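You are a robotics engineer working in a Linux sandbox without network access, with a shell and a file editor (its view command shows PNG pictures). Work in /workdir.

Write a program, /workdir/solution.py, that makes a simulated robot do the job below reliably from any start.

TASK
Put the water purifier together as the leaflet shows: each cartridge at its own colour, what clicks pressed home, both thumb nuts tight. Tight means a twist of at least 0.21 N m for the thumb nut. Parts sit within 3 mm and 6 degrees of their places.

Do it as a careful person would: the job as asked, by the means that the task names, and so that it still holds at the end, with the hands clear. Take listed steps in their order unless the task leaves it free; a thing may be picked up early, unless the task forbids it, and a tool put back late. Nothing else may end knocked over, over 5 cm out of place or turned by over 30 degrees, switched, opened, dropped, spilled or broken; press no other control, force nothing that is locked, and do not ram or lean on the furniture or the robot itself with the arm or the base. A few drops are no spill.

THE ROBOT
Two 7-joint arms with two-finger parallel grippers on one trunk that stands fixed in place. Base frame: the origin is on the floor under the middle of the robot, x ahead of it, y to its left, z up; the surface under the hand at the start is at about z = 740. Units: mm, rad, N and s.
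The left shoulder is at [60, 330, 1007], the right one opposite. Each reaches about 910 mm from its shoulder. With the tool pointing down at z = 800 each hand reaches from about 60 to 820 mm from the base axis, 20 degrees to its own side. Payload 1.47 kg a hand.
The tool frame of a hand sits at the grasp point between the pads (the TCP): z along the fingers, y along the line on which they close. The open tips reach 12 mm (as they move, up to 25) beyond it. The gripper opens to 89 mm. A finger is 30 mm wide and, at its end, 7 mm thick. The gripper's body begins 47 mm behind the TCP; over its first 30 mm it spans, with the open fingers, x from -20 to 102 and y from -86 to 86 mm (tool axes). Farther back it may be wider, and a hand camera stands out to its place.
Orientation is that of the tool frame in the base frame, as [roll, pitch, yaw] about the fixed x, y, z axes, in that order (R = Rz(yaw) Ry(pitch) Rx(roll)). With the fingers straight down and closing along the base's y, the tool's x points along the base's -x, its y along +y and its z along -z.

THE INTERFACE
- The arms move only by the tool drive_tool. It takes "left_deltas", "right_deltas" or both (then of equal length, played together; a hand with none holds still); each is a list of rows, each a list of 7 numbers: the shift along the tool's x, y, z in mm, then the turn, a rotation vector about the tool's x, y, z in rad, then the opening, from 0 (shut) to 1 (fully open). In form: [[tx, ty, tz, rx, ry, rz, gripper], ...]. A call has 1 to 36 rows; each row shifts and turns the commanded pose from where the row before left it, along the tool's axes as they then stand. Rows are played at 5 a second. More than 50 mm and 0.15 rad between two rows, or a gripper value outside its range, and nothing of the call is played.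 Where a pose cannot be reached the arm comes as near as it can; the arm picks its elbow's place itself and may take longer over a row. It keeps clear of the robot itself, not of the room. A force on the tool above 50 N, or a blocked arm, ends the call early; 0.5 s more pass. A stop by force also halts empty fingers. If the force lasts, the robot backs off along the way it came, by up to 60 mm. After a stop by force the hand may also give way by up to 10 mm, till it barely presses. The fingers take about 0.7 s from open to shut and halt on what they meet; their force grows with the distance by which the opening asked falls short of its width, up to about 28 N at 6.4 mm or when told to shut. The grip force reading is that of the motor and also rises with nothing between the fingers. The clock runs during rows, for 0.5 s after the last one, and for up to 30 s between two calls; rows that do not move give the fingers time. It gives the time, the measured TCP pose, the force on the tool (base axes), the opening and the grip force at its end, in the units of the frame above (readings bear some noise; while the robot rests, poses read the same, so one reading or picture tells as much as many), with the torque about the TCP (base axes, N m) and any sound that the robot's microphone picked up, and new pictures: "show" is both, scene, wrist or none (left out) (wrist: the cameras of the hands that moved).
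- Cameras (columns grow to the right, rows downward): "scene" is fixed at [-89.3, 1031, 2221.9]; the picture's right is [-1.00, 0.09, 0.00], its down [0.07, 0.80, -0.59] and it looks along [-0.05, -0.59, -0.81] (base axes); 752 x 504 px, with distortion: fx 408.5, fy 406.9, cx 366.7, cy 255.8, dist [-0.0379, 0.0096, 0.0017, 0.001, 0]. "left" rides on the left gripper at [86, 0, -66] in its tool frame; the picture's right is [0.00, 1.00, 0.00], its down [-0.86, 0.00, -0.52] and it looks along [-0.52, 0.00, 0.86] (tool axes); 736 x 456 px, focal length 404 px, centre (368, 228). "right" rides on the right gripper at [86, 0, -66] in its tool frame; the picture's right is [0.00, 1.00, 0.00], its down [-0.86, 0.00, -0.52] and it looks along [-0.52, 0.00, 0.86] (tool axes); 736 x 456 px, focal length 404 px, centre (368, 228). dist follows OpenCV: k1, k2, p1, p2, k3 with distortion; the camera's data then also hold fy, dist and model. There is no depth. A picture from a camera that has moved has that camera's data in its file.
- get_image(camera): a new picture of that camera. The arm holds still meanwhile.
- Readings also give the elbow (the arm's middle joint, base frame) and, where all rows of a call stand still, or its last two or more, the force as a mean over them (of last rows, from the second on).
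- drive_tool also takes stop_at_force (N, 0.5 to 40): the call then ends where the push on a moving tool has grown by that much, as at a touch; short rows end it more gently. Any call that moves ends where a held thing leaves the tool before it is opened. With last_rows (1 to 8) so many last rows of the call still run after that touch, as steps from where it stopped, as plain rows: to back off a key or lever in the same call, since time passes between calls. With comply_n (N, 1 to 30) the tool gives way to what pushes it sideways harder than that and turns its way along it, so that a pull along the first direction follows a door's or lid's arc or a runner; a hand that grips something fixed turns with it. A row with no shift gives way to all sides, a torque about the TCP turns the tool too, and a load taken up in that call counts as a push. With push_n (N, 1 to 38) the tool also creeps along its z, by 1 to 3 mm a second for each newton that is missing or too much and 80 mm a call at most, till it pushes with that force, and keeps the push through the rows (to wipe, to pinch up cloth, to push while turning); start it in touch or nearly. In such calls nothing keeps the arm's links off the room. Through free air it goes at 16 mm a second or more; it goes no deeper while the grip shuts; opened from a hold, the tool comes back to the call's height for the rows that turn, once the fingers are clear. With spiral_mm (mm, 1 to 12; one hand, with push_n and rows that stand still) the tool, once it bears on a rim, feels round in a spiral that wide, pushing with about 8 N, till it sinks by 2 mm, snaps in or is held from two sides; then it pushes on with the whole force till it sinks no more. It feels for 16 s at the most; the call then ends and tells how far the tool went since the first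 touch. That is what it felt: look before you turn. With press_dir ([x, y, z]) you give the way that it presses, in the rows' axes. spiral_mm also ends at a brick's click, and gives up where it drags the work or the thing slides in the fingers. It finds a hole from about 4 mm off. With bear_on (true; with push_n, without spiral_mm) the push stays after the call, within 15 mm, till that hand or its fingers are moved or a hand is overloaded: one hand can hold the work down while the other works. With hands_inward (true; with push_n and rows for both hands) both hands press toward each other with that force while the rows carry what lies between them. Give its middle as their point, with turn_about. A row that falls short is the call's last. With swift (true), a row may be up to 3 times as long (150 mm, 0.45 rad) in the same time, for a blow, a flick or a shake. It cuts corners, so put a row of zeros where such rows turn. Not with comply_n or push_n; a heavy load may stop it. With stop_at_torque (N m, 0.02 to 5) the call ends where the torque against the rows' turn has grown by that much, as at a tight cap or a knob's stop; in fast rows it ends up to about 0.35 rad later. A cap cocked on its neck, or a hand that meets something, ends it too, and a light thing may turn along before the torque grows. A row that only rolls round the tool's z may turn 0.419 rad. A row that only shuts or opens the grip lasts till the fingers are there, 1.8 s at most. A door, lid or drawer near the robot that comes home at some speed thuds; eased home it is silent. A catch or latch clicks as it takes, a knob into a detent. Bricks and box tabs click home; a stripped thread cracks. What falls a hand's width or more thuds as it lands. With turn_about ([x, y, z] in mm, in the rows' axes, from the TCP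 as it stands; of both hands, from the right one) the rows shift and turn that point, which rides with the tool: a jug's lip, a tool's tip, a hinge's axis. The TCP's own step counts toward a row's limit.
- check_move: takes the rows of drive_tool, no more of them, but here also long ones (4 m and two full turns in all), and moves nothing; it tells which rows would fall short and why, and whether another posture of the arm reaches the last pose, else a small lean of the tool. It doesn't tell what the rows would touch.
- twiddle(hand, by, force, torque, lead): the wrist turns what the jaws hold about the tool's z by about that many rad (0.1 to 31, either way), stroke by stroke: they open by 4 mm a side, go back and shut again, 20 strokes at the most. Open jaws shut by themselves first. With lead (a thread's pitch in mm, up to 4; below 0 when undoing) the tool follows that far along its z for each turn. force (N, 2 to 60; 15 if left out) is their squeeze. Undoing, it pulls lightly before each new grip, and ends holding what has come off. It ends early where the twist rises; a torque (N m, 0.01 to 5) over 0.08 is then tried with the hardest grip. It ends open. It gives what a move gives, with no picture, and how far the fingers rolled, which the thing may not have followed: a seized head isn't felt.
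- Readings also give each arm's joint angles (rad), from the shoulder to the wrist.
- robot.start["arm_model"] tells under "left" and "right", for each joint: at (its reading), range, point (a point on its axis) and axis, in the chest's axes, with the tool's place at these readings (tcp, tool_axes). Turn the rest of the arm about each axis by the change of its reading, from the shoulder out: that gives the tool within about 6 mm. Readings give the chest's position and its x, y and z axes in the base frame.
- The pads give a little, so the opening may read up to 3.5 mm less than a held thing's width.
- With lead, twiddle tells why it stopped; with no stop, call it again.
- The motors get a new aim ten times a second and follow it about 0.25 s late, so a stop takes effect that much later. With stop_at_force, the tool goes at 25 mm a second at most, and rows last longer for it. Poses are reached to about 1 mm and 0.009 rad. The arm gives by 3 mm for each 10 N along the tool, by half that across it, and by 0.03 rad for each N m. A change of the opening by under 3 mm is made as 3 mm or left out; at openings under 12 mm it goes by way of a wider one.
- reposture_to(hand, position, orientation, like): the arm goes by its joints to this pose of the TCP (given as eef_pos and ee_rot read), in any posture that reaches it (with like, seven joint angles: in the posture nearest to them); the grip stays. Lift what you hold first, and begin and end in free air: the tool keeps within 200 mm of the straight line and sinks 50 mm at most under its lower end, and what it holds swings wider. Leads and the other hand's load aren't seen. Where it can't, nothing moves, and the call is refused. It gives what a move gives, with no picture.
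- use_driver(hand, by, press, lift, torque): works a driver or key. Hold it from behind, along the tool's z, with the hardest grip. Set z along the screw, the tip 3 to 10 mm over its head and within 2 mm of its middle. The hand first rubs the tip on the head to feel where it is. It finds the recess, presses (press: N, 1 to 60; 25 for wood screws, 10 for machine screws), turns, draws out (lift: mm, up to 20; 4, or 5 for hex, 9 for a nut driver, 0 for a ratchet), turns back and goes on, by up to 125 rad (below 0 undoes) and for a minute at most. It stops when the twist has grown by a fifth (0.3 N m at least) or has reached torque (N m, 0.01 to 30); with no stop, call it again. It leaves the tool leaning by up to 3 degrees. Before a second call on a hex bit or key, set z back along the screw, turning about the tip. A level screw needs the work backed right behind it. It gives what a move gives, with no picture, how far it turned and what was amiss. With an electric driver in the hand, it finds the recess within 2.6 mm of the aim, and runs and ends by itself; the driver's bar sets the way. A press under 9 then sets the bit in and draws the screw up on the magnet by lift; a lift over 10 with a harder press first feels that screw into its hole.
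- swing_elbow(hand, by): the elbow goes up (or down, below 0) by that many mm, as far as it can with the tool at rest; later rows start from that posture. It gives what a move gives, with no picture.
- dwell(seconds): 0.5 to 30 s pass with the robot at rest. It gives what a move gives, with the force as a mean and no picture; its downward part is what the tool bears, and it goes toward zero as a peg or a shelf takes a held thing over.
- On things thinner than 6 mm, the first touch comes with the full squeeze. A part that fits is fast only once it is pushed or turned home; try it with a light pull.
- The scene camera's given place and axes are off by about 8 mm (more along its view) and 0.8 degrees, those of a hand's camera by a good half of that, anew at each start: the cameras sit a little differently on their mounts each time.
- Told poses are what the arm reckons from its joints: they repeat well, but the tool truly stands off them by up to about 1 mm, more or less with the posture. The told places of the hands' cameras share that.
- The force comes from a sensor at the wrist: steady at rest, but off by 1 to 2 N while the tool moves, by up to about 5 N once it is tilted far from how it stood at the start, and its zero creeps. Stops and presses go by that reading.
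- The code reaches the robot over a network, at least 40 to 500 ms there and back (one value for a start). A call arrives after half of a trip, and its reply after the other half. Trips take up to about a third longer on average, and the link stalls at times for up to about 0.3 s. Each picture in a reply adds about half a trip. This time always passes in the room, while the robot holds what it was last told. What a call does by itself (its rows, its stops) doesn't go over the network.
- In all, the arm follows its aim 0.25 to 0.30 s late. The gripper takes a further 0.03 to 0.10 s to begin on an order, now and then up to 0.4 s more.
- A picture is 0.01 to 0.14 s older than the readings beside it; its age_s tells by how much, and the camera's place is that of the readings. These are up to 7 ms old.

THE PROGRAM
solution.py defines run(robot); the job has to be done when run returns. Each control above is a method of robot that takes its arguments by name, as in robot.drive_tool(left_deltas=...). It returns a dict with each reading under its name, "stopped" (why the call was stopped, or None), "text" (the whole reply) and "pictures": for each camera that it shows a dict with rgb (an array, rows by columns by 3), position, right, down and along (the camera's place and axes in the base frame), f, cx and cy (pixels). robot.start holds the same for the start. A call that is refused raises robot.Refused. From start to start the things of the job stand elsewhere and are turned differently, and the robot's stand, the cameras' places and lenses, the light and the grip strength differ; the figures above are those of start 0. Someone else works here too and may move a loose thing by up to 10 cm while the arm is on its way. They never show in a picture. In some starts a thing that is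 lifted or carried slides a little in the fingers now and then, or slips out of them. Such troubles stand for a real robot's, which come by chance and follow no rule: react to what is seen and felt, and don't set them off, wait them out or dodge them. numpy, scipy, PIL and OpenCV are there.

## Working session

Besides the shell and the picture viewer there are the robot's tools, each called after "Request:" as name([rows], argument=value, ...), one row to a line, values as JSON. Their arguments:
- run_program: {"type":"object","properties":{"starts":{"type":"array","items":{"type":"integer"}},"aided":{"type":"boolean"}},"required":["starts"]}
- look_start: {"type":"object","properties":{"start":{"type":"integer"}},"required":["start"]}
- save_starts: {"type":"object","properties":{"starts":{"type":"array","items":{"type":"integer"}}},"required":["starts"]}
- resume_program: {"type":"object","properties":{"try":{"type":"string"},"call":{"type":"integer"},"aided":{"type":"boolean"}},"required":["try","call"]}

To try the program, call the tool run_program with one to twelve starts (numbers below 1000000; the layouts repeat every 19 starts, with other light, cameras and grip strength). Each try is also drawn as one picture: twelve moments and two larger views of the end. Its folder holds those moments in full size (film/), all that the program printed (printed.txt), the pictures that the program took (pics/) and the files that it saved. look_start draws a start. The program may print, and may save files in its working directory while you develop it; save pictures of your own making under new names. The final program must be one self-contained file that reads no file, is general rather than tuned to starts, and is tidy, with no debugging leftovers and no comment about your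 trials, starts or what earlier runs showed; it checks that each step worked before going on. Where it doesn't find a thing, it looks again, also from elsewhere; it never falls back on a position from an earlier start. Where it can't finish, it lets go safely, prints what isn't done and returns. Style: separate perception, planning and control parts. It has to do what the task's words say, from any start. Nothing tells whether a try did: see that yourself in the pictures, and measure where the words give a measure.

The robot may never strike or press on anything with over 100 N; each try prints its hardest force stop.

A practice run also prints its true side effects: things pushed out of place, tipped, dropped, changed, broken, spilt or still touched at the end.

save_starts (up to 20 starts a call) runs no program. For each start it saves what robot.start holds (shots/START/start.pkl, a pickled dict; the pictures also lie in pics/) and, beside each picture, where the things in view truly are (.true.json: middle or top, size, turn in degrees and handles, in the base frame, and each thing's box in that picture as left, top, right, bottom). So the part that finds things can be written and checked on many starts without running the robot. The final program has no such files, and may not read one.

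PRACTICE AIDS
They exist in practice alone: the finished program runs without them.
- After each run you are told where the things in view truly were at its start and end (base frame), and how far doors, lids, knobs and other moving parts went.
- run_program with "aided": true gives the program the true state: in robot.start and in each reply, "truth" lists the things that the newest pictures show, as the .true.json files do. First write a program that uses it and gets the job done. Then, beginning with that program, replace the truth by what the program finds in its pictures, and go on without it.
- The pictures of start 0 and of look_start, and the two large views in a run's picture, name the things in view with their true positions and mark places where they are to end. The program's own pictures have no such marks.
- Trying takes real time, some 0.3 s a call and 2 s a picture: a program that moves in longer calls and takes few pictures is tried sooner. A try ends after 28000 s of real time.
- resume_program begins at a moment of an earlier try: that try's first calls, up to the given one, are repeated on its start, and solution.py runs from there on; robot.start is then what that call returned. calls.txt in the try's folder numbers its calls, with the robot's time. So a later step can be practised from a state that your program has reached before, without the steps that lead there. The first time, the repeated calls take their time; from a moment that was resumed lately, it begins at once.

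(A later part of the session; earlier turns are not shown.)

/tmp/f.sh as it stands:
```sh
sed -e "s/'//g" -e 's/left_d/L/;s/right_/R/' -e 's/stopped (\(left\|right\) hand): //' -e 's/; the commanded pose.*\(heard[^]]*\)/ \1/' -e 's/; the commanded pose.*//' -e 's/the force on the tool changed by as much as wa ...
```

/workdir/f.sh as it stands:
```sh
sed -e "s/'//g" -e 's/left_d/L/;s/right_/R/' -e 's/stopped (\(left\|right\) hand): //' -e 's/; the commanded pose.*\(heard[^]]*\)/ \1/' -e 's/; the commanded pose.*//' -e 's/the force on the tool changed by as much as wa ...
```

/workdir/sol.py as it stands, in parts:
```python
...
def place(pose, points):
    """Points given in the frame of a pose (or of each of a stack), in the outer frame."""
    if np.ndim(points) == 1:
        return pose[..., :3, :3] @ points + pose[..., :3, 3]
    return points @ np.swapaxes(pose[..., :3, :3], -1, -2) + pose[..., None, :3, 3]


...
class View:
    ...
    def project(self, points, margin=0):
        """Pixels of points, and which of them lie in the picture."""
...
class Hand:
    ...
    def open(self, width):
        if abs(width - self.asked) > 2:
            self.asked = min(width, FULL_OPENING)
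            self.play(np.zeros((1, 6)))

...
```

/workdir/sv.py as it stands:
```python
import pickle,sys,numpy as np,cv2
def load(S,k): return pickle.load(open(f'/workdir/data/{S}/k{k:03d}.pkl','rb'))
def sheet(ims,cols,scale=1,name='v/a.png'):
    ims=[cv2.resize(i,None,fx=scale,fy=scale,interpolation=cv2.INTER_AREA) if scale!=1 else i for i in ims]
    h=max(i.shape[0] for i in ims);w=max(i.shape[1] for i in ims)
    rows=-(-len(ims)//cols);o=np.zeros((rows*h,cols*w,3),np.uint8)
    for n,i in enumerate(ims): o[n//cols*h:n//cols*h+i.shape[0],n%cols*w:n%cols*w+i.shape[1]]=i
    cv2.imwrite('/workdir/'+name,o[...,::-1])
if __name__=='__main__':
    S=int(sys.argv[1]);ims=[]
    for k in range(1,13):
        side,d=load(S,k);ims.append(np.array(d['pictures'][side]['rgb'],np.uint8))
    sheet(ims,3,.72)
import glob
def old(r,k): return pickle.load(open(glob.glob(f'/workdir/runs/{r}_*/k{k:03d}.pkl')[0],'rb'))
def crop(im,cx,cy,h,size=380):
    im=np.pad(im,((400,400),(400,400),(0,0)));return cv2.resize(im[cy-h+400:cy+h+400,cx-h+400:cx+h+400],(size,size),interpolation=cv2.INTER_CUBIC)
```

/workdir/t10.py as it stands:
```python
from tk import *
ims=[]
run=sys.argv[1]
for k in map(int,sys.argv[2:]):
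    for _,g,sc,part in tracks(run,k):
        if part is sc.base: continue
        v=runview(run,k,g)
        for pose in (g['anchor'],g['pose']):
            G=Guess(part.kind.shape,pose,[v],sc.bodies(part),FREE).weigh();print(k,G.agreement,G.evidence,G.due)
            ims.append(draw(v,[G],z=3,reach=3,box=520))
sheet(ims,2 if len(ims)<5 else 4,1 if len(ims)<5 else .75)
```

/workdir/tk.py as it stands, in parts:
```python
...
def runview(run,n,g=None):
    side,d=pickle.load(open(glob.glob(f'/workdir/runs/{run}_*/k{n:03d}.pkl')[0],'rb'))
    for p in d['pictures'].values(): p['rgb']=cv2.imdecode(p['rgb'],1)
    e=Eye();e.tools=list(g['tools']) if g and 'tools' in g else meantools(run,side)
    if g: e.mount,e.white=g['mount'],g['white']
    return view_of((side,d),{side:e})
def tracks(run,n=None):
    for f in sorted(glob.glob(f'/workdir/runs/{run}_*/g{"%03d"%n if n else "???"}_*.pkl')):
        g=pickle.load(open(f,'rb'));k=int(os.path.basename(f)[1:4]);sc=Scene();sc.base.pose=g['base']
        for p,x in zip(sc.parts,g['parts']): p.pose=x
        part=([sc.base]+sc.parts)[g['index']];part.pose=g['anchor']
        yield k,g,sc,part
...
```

View /workdir/v/a.png

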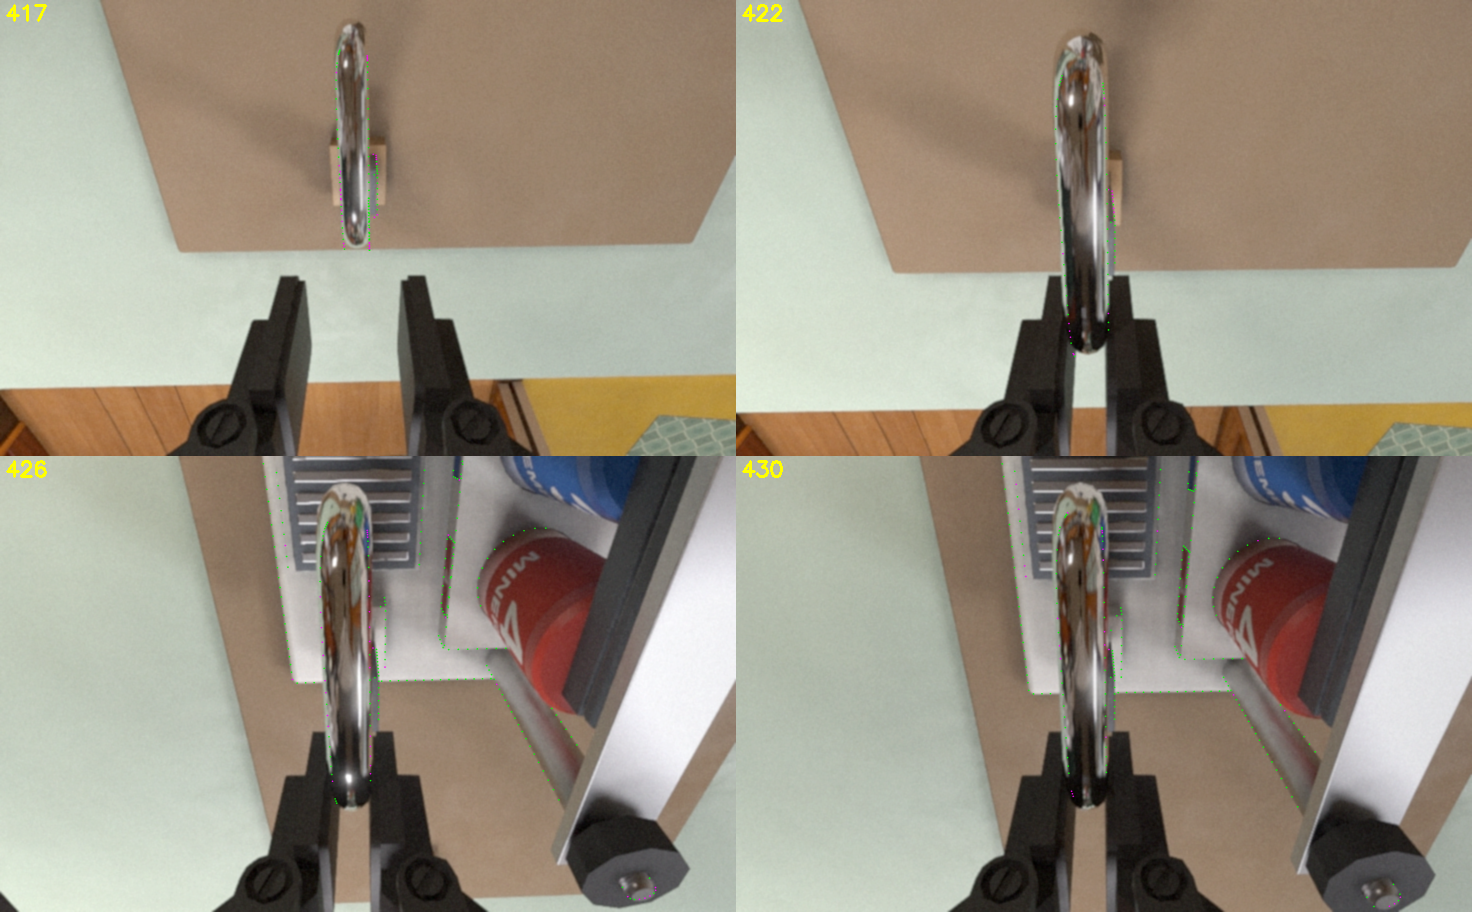

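```bash
cd /workdir; cat runs/018_start6/solution.py | tail -45 | cut -c1-220; cat runs/018_start6/printed.txt | tail -40 | cut -c1-200
```

```text
import sys; sys.path.insert(0,'/workdir')
from devlib import *
def run(robot):
    L,R=hands(robot)
    o=ori(-90,5);p=np.array([605,-274,849.4]);canon(R,p+[0,0,110],o);R.go(p-50*o[:,2],o,g=.4,still=1,show='wrist')
    R.go(p,o,step=20,stop_at_force=10);R.grip(0,show='wrist');R.go(p-40*o[:,2],o,step=10);tr(R.hold(1,show='wrist'),'spout')
    o=ori(-90,0);p=np.array([565.5,-52,860.6]);R.go(p+[-20,-80,70],o);R.go(p+[0,0,50],o);R.fine(p+[0,0,22],o,show='wrist');tr(R.last,'spout')
    push(R,25,5);tr(R.hold(1,show='wrist'),'spout');push(R,45,28,comply_n=3);R.hold(1,show='wrist');tr(R.last,'spout');R.grip(35);R.up(70,show='wrist');tr(R.last,'spout')
    for H,y,z,yaw in((R,-75,903,-60),(L,205,906.5,200)):
        o=ori(yaw,0);canon(H,[645,y,965],o);H.go([645,y,z],o,g=.5);H.grip(0)
        T=[]
        for i in range(40):
            d=robot.drive_tool(**{H.side+'_deltas':[[0,0,0,0,0,.05,0]]+[[0,0,0,0,0,0,0]]*1});T.append((d[H.side+'_wrist_torque'][2],d[H.side+'_gripper_width']))
            if 'heard' in d['text']: print(d['text'])
            if abs(T[-1][0])>(.4 if H is R else .9): break
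        print(T);H.last=d;H.grip(45);H.up(50,show='wrist');tr(H.last,'nut','base');H.go([400,y*2+(-200 if H is R else 0),1050],ori(-90 if H is R else 90,0))
go[ 605.  -270.5  889.2] t 608.4 p [605.4, -270.5, 888.9] [3.142, 0.082, 1.567] F [-0.4, 0.1, -0.9] T [-0.02, -0.07, 0.0] w 10.0 28.3 []
hold t 609.2 p [605.6, -270.7, 888.7] [3.142, 0.082, 1.567] F [-0.4, 0.2, -1.2] T [-0.03, -0.08, 0.0] w 10.0 28.0 []
   TRUE spout [606.0, -245.0, 839.0] -91.0 5
go[ 545.5 -132.   930.6] t 610.6 p [545.4, -133.3, 930.0] [3.14, 0.005, 1.569] F [-0.6, -0.2, -0.9] T [0.02, -0.1, -0.01] w 10.0 27.5 []
go[565.5 -52.  910.6] t 612.4 p [565.3, -51.0, 911.9] [-3.138, 0.0, 1.571] F [-0.6, 0.2, -0.8] T [-0.02, -0.11, -0.01] w 10.0 28.1 []
go[565.5 -52.  882.6] t 614.2 p [565.5, -51.7, 882.9] [-3.142, 0.0, 1.572] F [-0.1, 0.1, -1.0] T [-0.01, -0.02, -0.01] w 10.0 28.1 []
go[565.5 -52.  882.6] t 615.1 p [565.5, -51.8, 882.7] [-3.142, 0.0, 1.572] F [-0.5, 0.0, -1.0] T [0.01, -0.08, 0.0] w 10.0 27.6 []
   TRUE spout [566.0, -22.0, 835.0] -90.0 1
push t 617.2 p [565.5, -51.9, 862.8] [-3.14, 0.0, 1.571] F [-1.1, 0.0, 0.0] T [-0.01, -0.07, 0.0] w 10.0 27.4 ["stopped in row 7 (right hand): the force on the tool changed by as much as was asked; th
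hold t 618.0 p [565.5, -51.9, 862.8] [-3.14, 0.0, 1.572] F [-1.1, 0.0, 0.1] T [-0.01, -0.08, 0.01] w 10.0 28.3 []
   TRUE spout [566.0, -22.0, 815.0] -90.0 0
push t 619.9 p [565.2, -52.3, 861.1] [-3.14, -0.004, 1.569] F [-5.8, -3.1, 1.8] T [0.07, -0.05, 0.03] w 10.0 27.4 ['heard: snap', "stopped in row 7 (right hand): the force on the tool changed by as mu
hold t 620.6 p [565.3, -52.3, 861.1] [-3.14, -0.002, 1.569] F [-6.5, -3.0, 2.6] T [0.0, -0.04, 0.05] w 10.0 28.3 []
   TRUE spout [565.0, -22.0, 814.0] -90.0 0
grip t 622.1 p [565.2, -52.4, 861.0] [-3.141, -0.004, 1.569] F [-0.5, 0.5, 0.0] T [-0.06, -0.08, 0.01] w 35.2 0.1 []
go[565.2 -52.4 931. ] t 623.1 p [566.2, -50.9, 930.6] [-3.141, -0.004, 1.569] F [-0.6, -0.4, -0.5] T [0.06, -0.1, 0.02] w 35.2 0.0 []
   TRUE spout [565.0, -22.0, 814.0] -90.0 0
   canon [[ 0.41  0.61  0.    1.2  -0.    1.33 -1.68]] [0.]
reposture_to t 624.8 p [645.3, -75.0, 965.8] [-3.14, -0.004, 2.096] F [-0.7, 0.4, 0.2] T [-0.06, -0.13, 0.01] w 35.2 0.1 []
   q [0.419, 0.613, -0.014, 1.19, 0.012, 1.339, -1.693]
go[645. -75. 903.] t 625.8 p [644.8, -75.1, 902.4] [3.14, 0.002, 2.096] F [-0.6, 0.5, 0.2] T [-0.06, -0.1, -0.01] w 44.0 0.1 []
grip t 627.0 p [645.2, -74.8, 902.7] [3.136, 0.001, 2.098] F [0.6, 0.7, 0.0] T [-0.06, -0.14, 0.03] w 29.2 27.9 []
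[(0.1, 29.2), (0.1, 29.2), (0.18, 29.2), (0.16, 29.2), (0.24, 29.2), (0.29, 29.2), (0.4, 29.2), (0.35, 29.2), (0.41, 29.6)]
grip t 636.8 p [644.9, -75.0, 902.3] [3.14, 0.005, 1.642] F [-0.4, 0.1, 0.1] T [0.0, -0.07, 0.0] w 45.2 0.1 []
go[644.9 -75.  952.3] t 637.8 p [644.4, -75.2, 952.9] [3.138, 0.004, 1.644] F [-0.4, 0.2, -0.3] T [-0.02, -0.07, 0.01] w 45.2 0.1 []
   TRUE thumb nut [645.0, -74.0, 885.0] 176.0 0
   TRUE purifier base [608.0, 65.0, 823.0] -90.0 0
go[ 400. -350. 1050.] t 641.0 p [400.5, -349.7, 1049.1] [3.141, 0.002, 1.569] F [-0.3, 0.4, -0.1] T [-0.05, -0.06, 0.01] w 45.2 0.2 []
   canon [[ 0.21  0.44 -0.    1.46 -0.    1.24  0.56]] [0.]
reposture_to t 644.4 p [644.9, 204.8, 965.1] [-3.14, -0.002, 0.347] F [-0.2, 0.2, -0.3] T [-0.06, -0.02, 0.0] w 44.8 0.1 []
   q [0.206, 0.443, 0.009, 1.457, -0.005, 1.241, 0.562]
go[645.  205.  906.5] t 645.4 p [645.1, 204.8, 906.9] [-3.14, -0.002, 0.347] F [-0.1, -0.1, 0.4] T [-0.02, -0.02, 0.0] w 44.8 0.0 []
grip t 646.5 p [644.5, 205.8, 905.9] [3.138, 0.002, 0.351] F [-1.2, 2.1, -0.2] T [-0.14, -0.08, 0.02] w 29.2 27.6 []
[(0.06, 29.2), (0.05, 29.2), (0.07, 29.2), (0.07, 29.2), (0.15, 29.2), (0.04, 29.2), (0.21, 29.2), (0.21, 29.2), (0.25, 29.2), (0.3, 29.2), (0.34, 29.2), (0.41, 29.6), (0.35, 29.6), (0.35, 30.0), (0.3
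grip t 688.5 p [644.8, 205.1, 906.6] [-3.14, 0.0, -1.65] F [-0.4, 0.1, -0.2] T [-0.03, -0.06, 0.0] w 45.2 0.0 []
go[644.8 205.1 956.6] t 689.5 p [644.5, 205.1, 956.6] [-3.14, 0.0, -1.65] F [-0.1, 0.1, -0.6] T [-0.03, -0.02, 0.0] w 45.2 0.0 []
   TRUE thumb nut [645.0, -75.0, 885.0] 176.0 0
   TRUE thumb nut [645.0, 205.0, 885.0] 10.0 0
   TRUE purifier base [609.0, 65.0, 823.0] -90.0 0
go[ 400.  410. 1050.] t 692.5 p [400.7, 408.4, 1049.9] [3.138, -0.002, -1.564] F [-0.1, 0.1, -0.4] T [-0.05, -0.02, -0.01] w 45.2 0.0 []
```

```bash
cd /workdir; python - <<'E'
import json,glob
for f in sorted(glob.glob('shots/*/pics/*left*.true.json'))[:1]+sorted(glob.glob('shots/*/pics/*right*.true.json'))[:6]+glob.glob('shots/*/*scene*.true.json')[:1]:
    d=json.load(open(f))
    L=d if isinstance(d,list) else d.get('things',d)
    for t in L:
        if 'spout' in str(t) or ('board' in str(t) and 'left' in f): print(f[:9],t)
E
cat dv.py | cut -c1-200; cat t3.py | cut -c1-220
```

```text
shots/0/p {'name': 'spout', 'centre': [605.0, -400.0, 801.0], 'size': [89.0, 18.0, 106.0], 'yaw': -90.0, 'tilt': 4, 'foot_top_z': [745.0, 856.0]}
shots/0/p {'name': 'spout', 'centre': [605.0, -400.0, 801.0], 'size': [89.0, 18.0, 106.0], 'yaw': -90.0, 'tilt': 4, 'foot_top_z': [745.0, 856.0], 'box': [117, 285, 193, 346]}
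shots/1/p {'name': 'spout', 'centre': [605.0, -350.0, 800.0], 'size': [89.0, 18.0, 106.0], 'yaw': -90.0, 'tilt': 4, 'foot_top_z': [745.0, 856.0], 'box': [144, 268, 229, 341]}
shots/10/ {'name': 'spout', 'centre': [605.0, -300.0, 801.0], 'size': [89.0, 18.0, 106.0], 'yaw': -90.0, 'tilt': 4, 'foot_top_z': [745.0, 856.0], 'box': [102, 241, 198, 311]}
shots/11/ {'name': 'spout', 'centre': [605.0, -350.0, 800.0], 'size': [89.0, 18.0, 106.0], 'yaw': -90.0, 'tilt': 4, 'foot_top_z': [745.0, 856.0], 'box': [47, 285, 123, 374]}
shots/12/ {'name': 'spout', 'centre': [605.0, -300.0, 800.0], 'size': [89.0, 18.0, 106.0], 'yaw': -90.0, 'tilt': 4, 'foot_top_z': [745.0, 856.0], 'box': [639, 219, 736, 277]}
shots/13/ {'name': 'spout', 'centre': [605.0, -200.0, 801.0], 'size': [89.0, 18.0, 106.0], 'yaw': -90.0, 'tilt': 4, 'foot_top_z': [745.0, 856.0], 'box': [126, 243, 224, 316]}
import time,pickle,glob,sys
from sol import *
from sv import load,old,sheet,crop
np.set_printoptions(precision=2,suppress=True,linewidth=200)
def tool_of(d,side): return frame(d[side+'_eef_pos'],Rotation.from_euler('xyz',d[side+'_ee_rot']).as_matrix())
def view_of(sd,eyes):
    side,d=sd;v=View(d['pictures'][side],eyes[side],tool_of(d,side),d[side+'_gripper_width']);v.truth=d.get('truth');v.side=side;return v
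def survey(S):
    eyes={s:Eye() for s in SIDES};return eyes,[view_of(load(S,k),eyes) for k in range(1,13)]
def truths(S):
    T=[]
    for k in range(1,13):
        for t in load(S,k)[1]['truth']:
            if not any(u['name']==t['name'] and norm(np.subtract(u['centre'],t['centre']))<8 for u in T if 'centre' in t): T.append(t)
    return T
def draw(view,guesses,reach=2.5,z=2,box=None,gamma=.8):
    im=(255*(view.image/255.)**gamma).astype(np.uint8);im=cv2.resize(im,None,fx=z,fy=z,interpolation=cv2.INTER_CUBIC);P=[]
    for g in guesses:
        m=Match(view,g.shape,g.pose,g.others,reach,g.lenient);P.append(m.pixels)
        for p,o,t in zip(m.pixels,m.offsets,m.trust):
            cv2.circle(im,tuple(np.int32(((p+.5)*z-.5)*16)),16,(0,255,0) if abs(o)<1.3 and t>.3 else (255,0,255),-1,cv2.LINE_AA,4)
    if box:
        P=np.vstack(P)
        if not len(P): return np.zeros((box,box,3),np.uint8)
        c=(P.min(0)+P.max(0))/2*z;h=min(int(np.ptp(P,axis=0).max()/2*z+12*z),390)
        return crop(im,int(c[0]),int(c[1]),h,box)
    return im
def calibrated(S):
    eyes,V=survey(S);T,M,Dr=pickle.load(open('/workdir/cal.pkl','rb'))[S]
    for e,m in zip(eyes.values(),M): e.mount=m
    for v,d in zip(V,Dr): v.drift=d
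    for s in SIDES:
        P=place(T,box((-30,30),(-60,0,60),[30.5]));c=[]
        for v in V:
            if v.side==s:
                px,ok=v.project(P);c.append(v.read(v.image,px[ok]))
        eyes[s].white=np.median(np.vstack(c),0)
    for v in V: v.paints=classify(v.image,v.eye.white)
    return eyes,V,T
PAL=np.array([(150,90,40),(150,220,150),(255,255,255),(140,140,140),(0,0,0),(120,0,200),(240,220,0),(0,130,0),(0,0,255),(255,0,0),(0,220,220),(255,0,255)],np.uint8)
def saved(S):
    d=pickle.load(open(f'/workdir/sc/{S}.pkl','rb'));sc=Scene()
    for s,(m,w) in d['eyes'].items(): sc.eyes[s].mount,sc.eyes[s].white=m,w
    V=[view_of(load(S,k),sc.eyes) for k in range(1,13)]
    for v,x in zip(V,d['drift']): v.drift=x
    sc.base.pose,sc.board,sc.socket_paints=d['base'],d['board'],d['paints'];sc.map_furniture(V)
    for p,x in zip(sc.parts,d['parts']): p.pose=x
    return sc,V
from dv import *
NAMES={'yellow cartridge':'sediment','green cartridge':'carbon','blue cartridge':'membrane','red cartridge':'mineral','thumb nut':'nut'}
def scene_of(S,verbose=True):
    sc=Scene();V=[view_of(load(S,k),sc.eyes) for k in range(1,13)]
    t=time.time();ok=sc.find_base(V[0]);ok2=sc.calibrate(V);sc.find_board(V);sc.map_furniture(V)
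    tr=truths(S);bar=[t for t in tr if t['name']=='clamp bar'][0]['centre'];o=np.array([bar[0]-110,bar[1],749])
    line=f'{S} {ok and ok2} {sc.board[:2,3]-o[:2]} '
    sc.find_missing(V)
    for p in sc.parts:
        if p.pose is None: line+=f'\n   LOST {p.kind.name}';continue
        T=min([t for t in tr if NAMES.get(p.kind.name,p.kind.name) in t['name']],key=lambda t:norm(t['centre']-p.centre))
        e=p.centre-T['centre'];tilt=np.degrees(np.arccos(p.pose[2,2].clip(-1,1)))
        if norm(e)>2.5 or abs(tilt-T['tilt'])>4 or p.agreement<.6: line+=f"\n   {p.kind.name} err {e} tilt {tilt:.0f}/{T['tilt']} agree {p.agreement:.2f}"
    if verbose: print(line,'t',round(time.time()-t,1),flush=True)
    return sc,V
if __name__=='__main__':
    import os;os.makedirs('sc',exist_ok=True)
    for S in map(int,sys.argv[1:]):
        sc,V=scene_of(S)
        pickle.dump(dict(base=sc.base.pose,board=sc.board,paints=sc.socket_paints,eyes={s:(e.mount,e.white) for s,e in sc.eyes.items()},drift=[v.drift for v in V],furniture=sc.furniture,parts=[p.pose for p in sc.parts]),
```

```bash
cd /workdir; awk '/^ *#/{n=$1} /track spout/{print n,$4,$6,$NF}' runs/027_*/log.txt | tr '\n' ';' | cut -c1-1500; ls runs/027_*/k*.pkl | wc -l; grep -o "spout middle[^;]*;" runs/027_*/printed.txt
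```

```text
#417 0.78 562 801.67];#422 0.95 602 824.38];#426 0.94 598 840.14];#428 0.94 590 837.23];#430 0.96 586 837.91];#455 0.72 619 764.56];#459 0.67 494 789.94];#463 0.60 611 ];#483 0.76 522 780.72];#487 0.82 472 ];#490 0.81 472 773.54];#495 0.75 509 748.93];#500 0.82 617 748.71];#504 0.57 238 773.89];#508 0.64 239 818.03];#513 0.48 656 791.07];#517 0.35 1025 784.07];#522 0.85 641 747.28];#527 0.57 270 772.15];#530 0.68 271 818.36];#535 0.53 730 ];#540 0.25 1081 768.34];#544 0.74 1005 747.59];#549 0.83 977 771.57];#553 0.93 982 817.52];#558 0.34 1096 793.83];#564 0.26 608 783.43];#568 0.82 620 750.68];#572 0.64 240 775.16];#575 0.79 141 820.63];#580 0.34 620 794.72];#584 0.73 1018 747.63];#586 0.71 1025 746.95];#591 0.98 874 771.95];#594 0.86 878 808.83];#599 0.29 979 789.99];#603 0.85 644 747.39];#608 0.56 271 772.19];#611 0.64 270 ];#616 0.50 636 ];#622 0.21 692 751.31];#626 0.76 624 749.15];#630 0.65 270 773.73];#634 0.66 270 818.36];#639 0.39 636 792.68];#642 0.80 610 748.22];#647 0.66 244 ];#650 0.62 235 818.08];#655 0.49 636 793.08];#667 0.44 788 766.27];#678 0.49 798 ];#680 0.50 774 786.55];#683 0.82 635 747.34];#688 0.65 271 771.97];#698 0.74 1039 748.32];#702 0.84 985 769.74];#705 0.86 981 817.45];#710 0.37 1074 792.03];#714 0.70 1071 748.87];#719 0.82 902 774.78];#722 0.83 950 816.61];#727 0.28 1088 792.88];#732 0.33 1048 766.08];#746 0.86 501 757.57];#750 0.94 417 782.05];#754 0.96 395 841.14];#756 0.92 391 837.61];#766 0.48 79 814.47];#772 0.34 552 814.38];#782 0.61 626 
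155
```

```bash
cd /workdir; python t10.py 027 500 544 553 591
```

```text
500 0.656958529047397 274.15699388011114 630.9263122622485
500 0.7955964166111383 416.1096713964461 616.9746379821835
544 0.6088204276505051 355.4755313872109 1030.2418405263923
544 0.7382383730056439 570.1145677912726 1004.611274242644
553 0.7576544689470215 587.2405325496786 976.782486128468
553 0.8775480177482572 790.9154285765431 980.002670651368
591 0.5126937678143503 164.47734080731215 907.810273012027
591 0.9249771734694141 777.9558379497867 873.6563075334441
```

View /workdir/v/a.png

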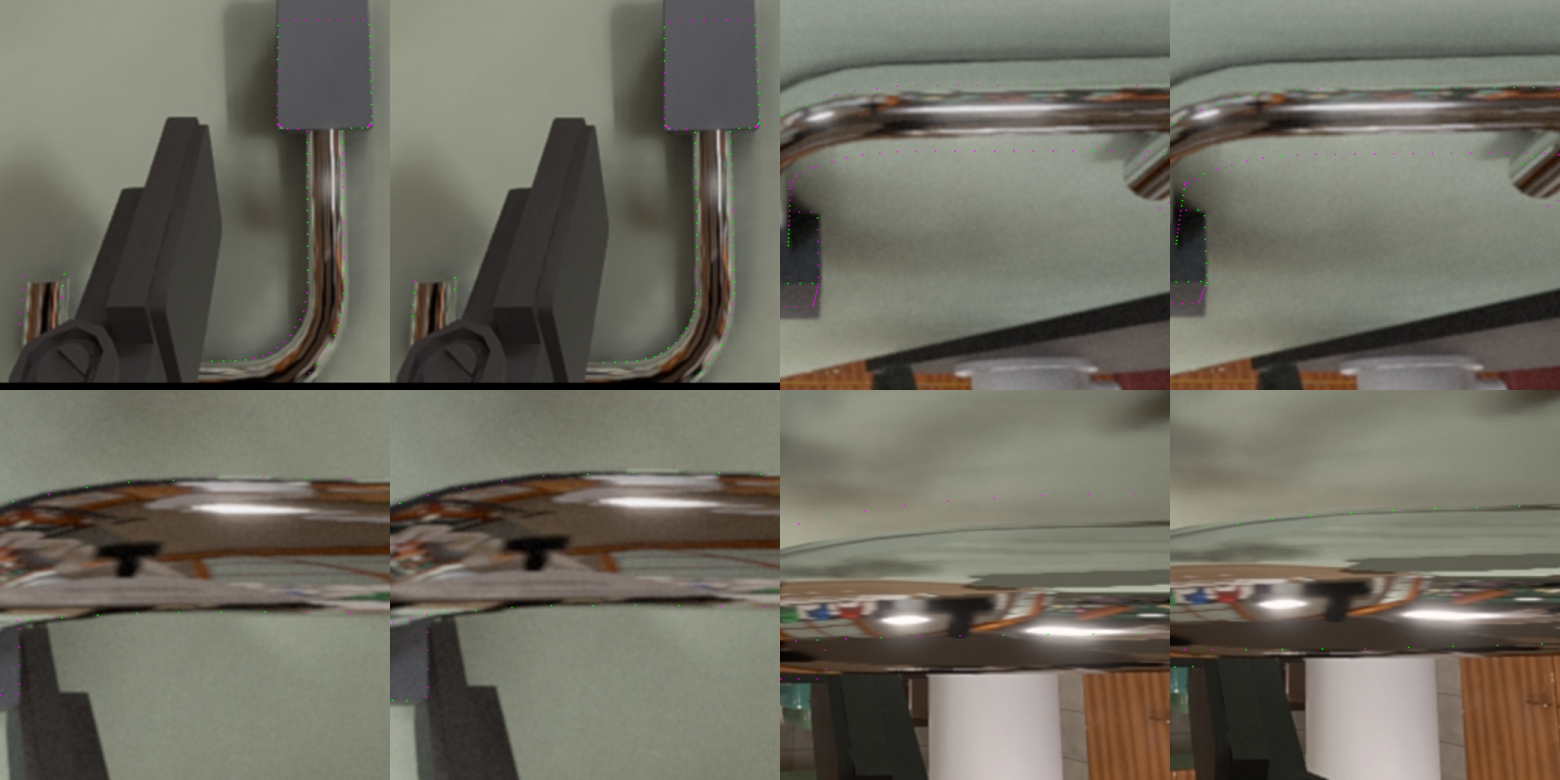

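```bash
cd /workdir; Z=.66 python tk.py 027 483 522 568 603 683 746 667 678 782
```

```text
(no output)
```

View /workdir/v/a.png

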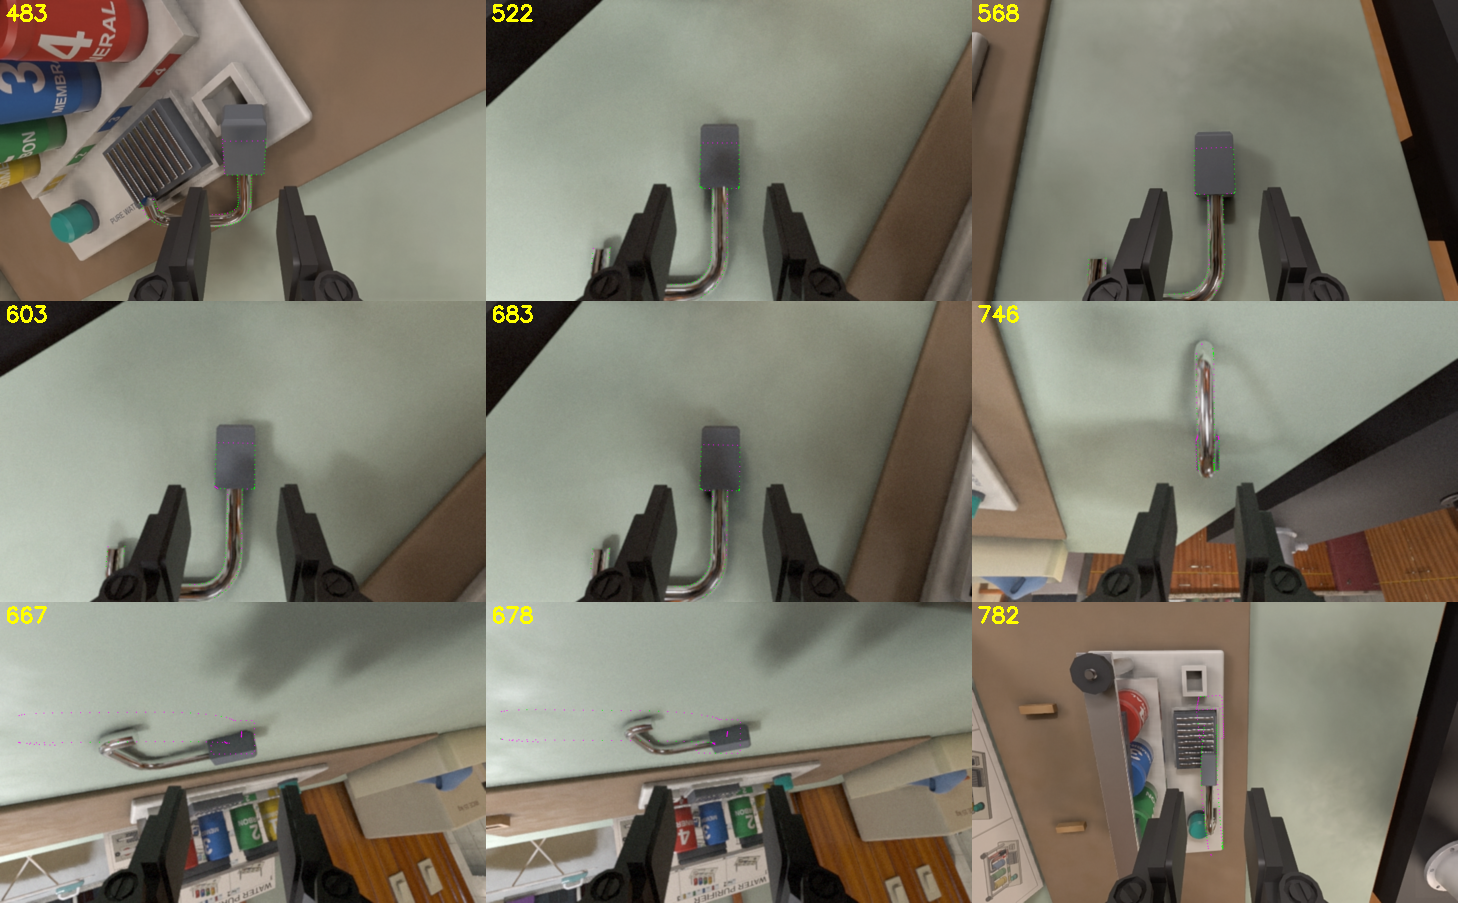

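```bash
cd /workdir; cat > t16.py <<'E'
from tk import *
# rectified pictures of the lying spout in its own y-z plane
ims=[]
for k in (500,603,683):
    for _,g,sc,part in tracks('027',k):
        v=runview('027',k,g);P=g['pose']
        yy,zz=np.meshgrid(np.arange(-20,90,.2),np.arange(115,-5,-.2))
        px,_=v.project(place(P,np.dstack([0*yy,yy,zz]).reshape(-1,3)))
        im=cv2.remap(v.image,px.reshape(*yy.shape,2).astype(np.float32),None,cv2.INTER_CUBIC)
        im=(255*(im/255.)**.7).astype(np.uint8)
        for y in range(-20,90,10):
            for z in range(0,115,10): cv2.circle(im,((y+20)*5,(115-z)*5),1,(255,255,0),-1)
        ims.append(im);print(P[2])
sheet(ims,3)
E
python t16.py; awk '/^ *#/{n=$1; if ($0~/show/) l=l" "n} /find spout True/{print l,$0;l=""}' runs/027_*/log.txt | bash f.sh 200 | cut -c1-150 | tail -22
```

```text
[  1.    -0.02  -0.06 752.45]
[  1.    -0.05  -0.05 751.53]
[  1.    -0.02  -0.08 752.34]
 #522 #527 #530 #535 find spout True [344.36 -31.98 768.54] up [0.9 0.44 0.05] agree 0.62 cpu 0.3
 #540 find spout True [377.9 -39.93 747.76] up [ 1. 0. -0.03] agree 0.68 cpu 0.6
 #544 #549 #553 #558 find spout True [382.95 32.26 783.41] up [-0.23 -0.08 0.97] agree 0.50 cpu 0.2
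 #564 find spout True [384.75 50.08 751.28] up [ 1. 0. -0.09] agree 0.80 cpu 0.1
 #568 #572 #575 #580 find spout True [381.27 33.4 747.68] up [ 1. -0.03 -0.04] agree 0.72 cpu 0.2
 #584 find spout True [382.54 34. 747.28] up [ 1. -0.05 -0.03] agree 0.63 cpu 0.3
 #586 #591 #594 #599 find spout True [382.41 -63.7 747.52] up [ 1. -0.02 -0.02] agree 0.67 cpu 0.1
 #603 #608 #611 #616 find spout True [403.3 28.86 751.32] up [-0.99 -0.17 -0. ] agree 0.53 cpu 0.2
 #622 find spout True [392.37 29.23 748.9 ] up [ 1. 0. -0.] agree 0.78 cpu 0.1
 #626 #630 #634 #639 find spout True [372.58 32.08 748.34] up [ 1. -0.01 -0.06] agree 0.91 cpu 0.1
 #642 #647 #650 #655 find spout True [305.42 -69.62 766.06] up [-0.93 -0.25 0.26] agree 0.62 cpu 0.5
 #667 find spout True [271.67 -91.3 789.3 ] up [-0.93 -0.21 0.29] agree 0.50 cpu 0.7
 #678 find spout True [275.41 -91.57 786.03] up [-0.92 -0.23 0.33] agree 0.54 cpu 0.2
 #680 find spout True [372.64 -45.35 747.54] up [ 1. -0. -0.06] agree 0.86 cpu 0.1
 #683 #688 #693 #695 find spout True [369.62 -46.24 748.85] up [ 1. 0. -0.] agree 0.63 cpu 0.1
 #698 #702 #705 #710 find spout True [361.5 44.08 748.9 ] up [ 1. -0. -0.] agree 0.65 cpu 0.1
 #714 #719 #722 #727 find spout True [334.29 -64.76 766.25] up [ 0.97 -0.07 0.24] agree 0.54 cpu 0.1
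 #732 #736 #738 #740 #742 find spout True [360.65 -63.32 757.69] up [ 0.01 -0.76 0.65] agree 0.67 cpu 0.4
 #746 #750 #754 #756 #766 #772 #776 #778 find spout True [550.65 -4.94 927.8 ] up [-0.1 -0.17 0.98] agree 0.58 cpu 0.7
 #782 #792 #795 #797 #801 #806 #809 #811 #813 #816 #819 #822 #824 #826 #828 #831 #834 #836 #839 #841 #844 #846 #849 #851 find spout True [ 226.29 -446
 #853 #855 #857 #859 #862 #864 #866 #869 #872 #875 #877 #879 #881 #884 #887 #889 #892 #894 #897 #899 #902 #904 #907 #909 find spout True [536.85 101.2
 #913 find spout True [586.04 -16.32 801.93] up [-0. 0. 1.] agree 0.52 cpu 0.4
```

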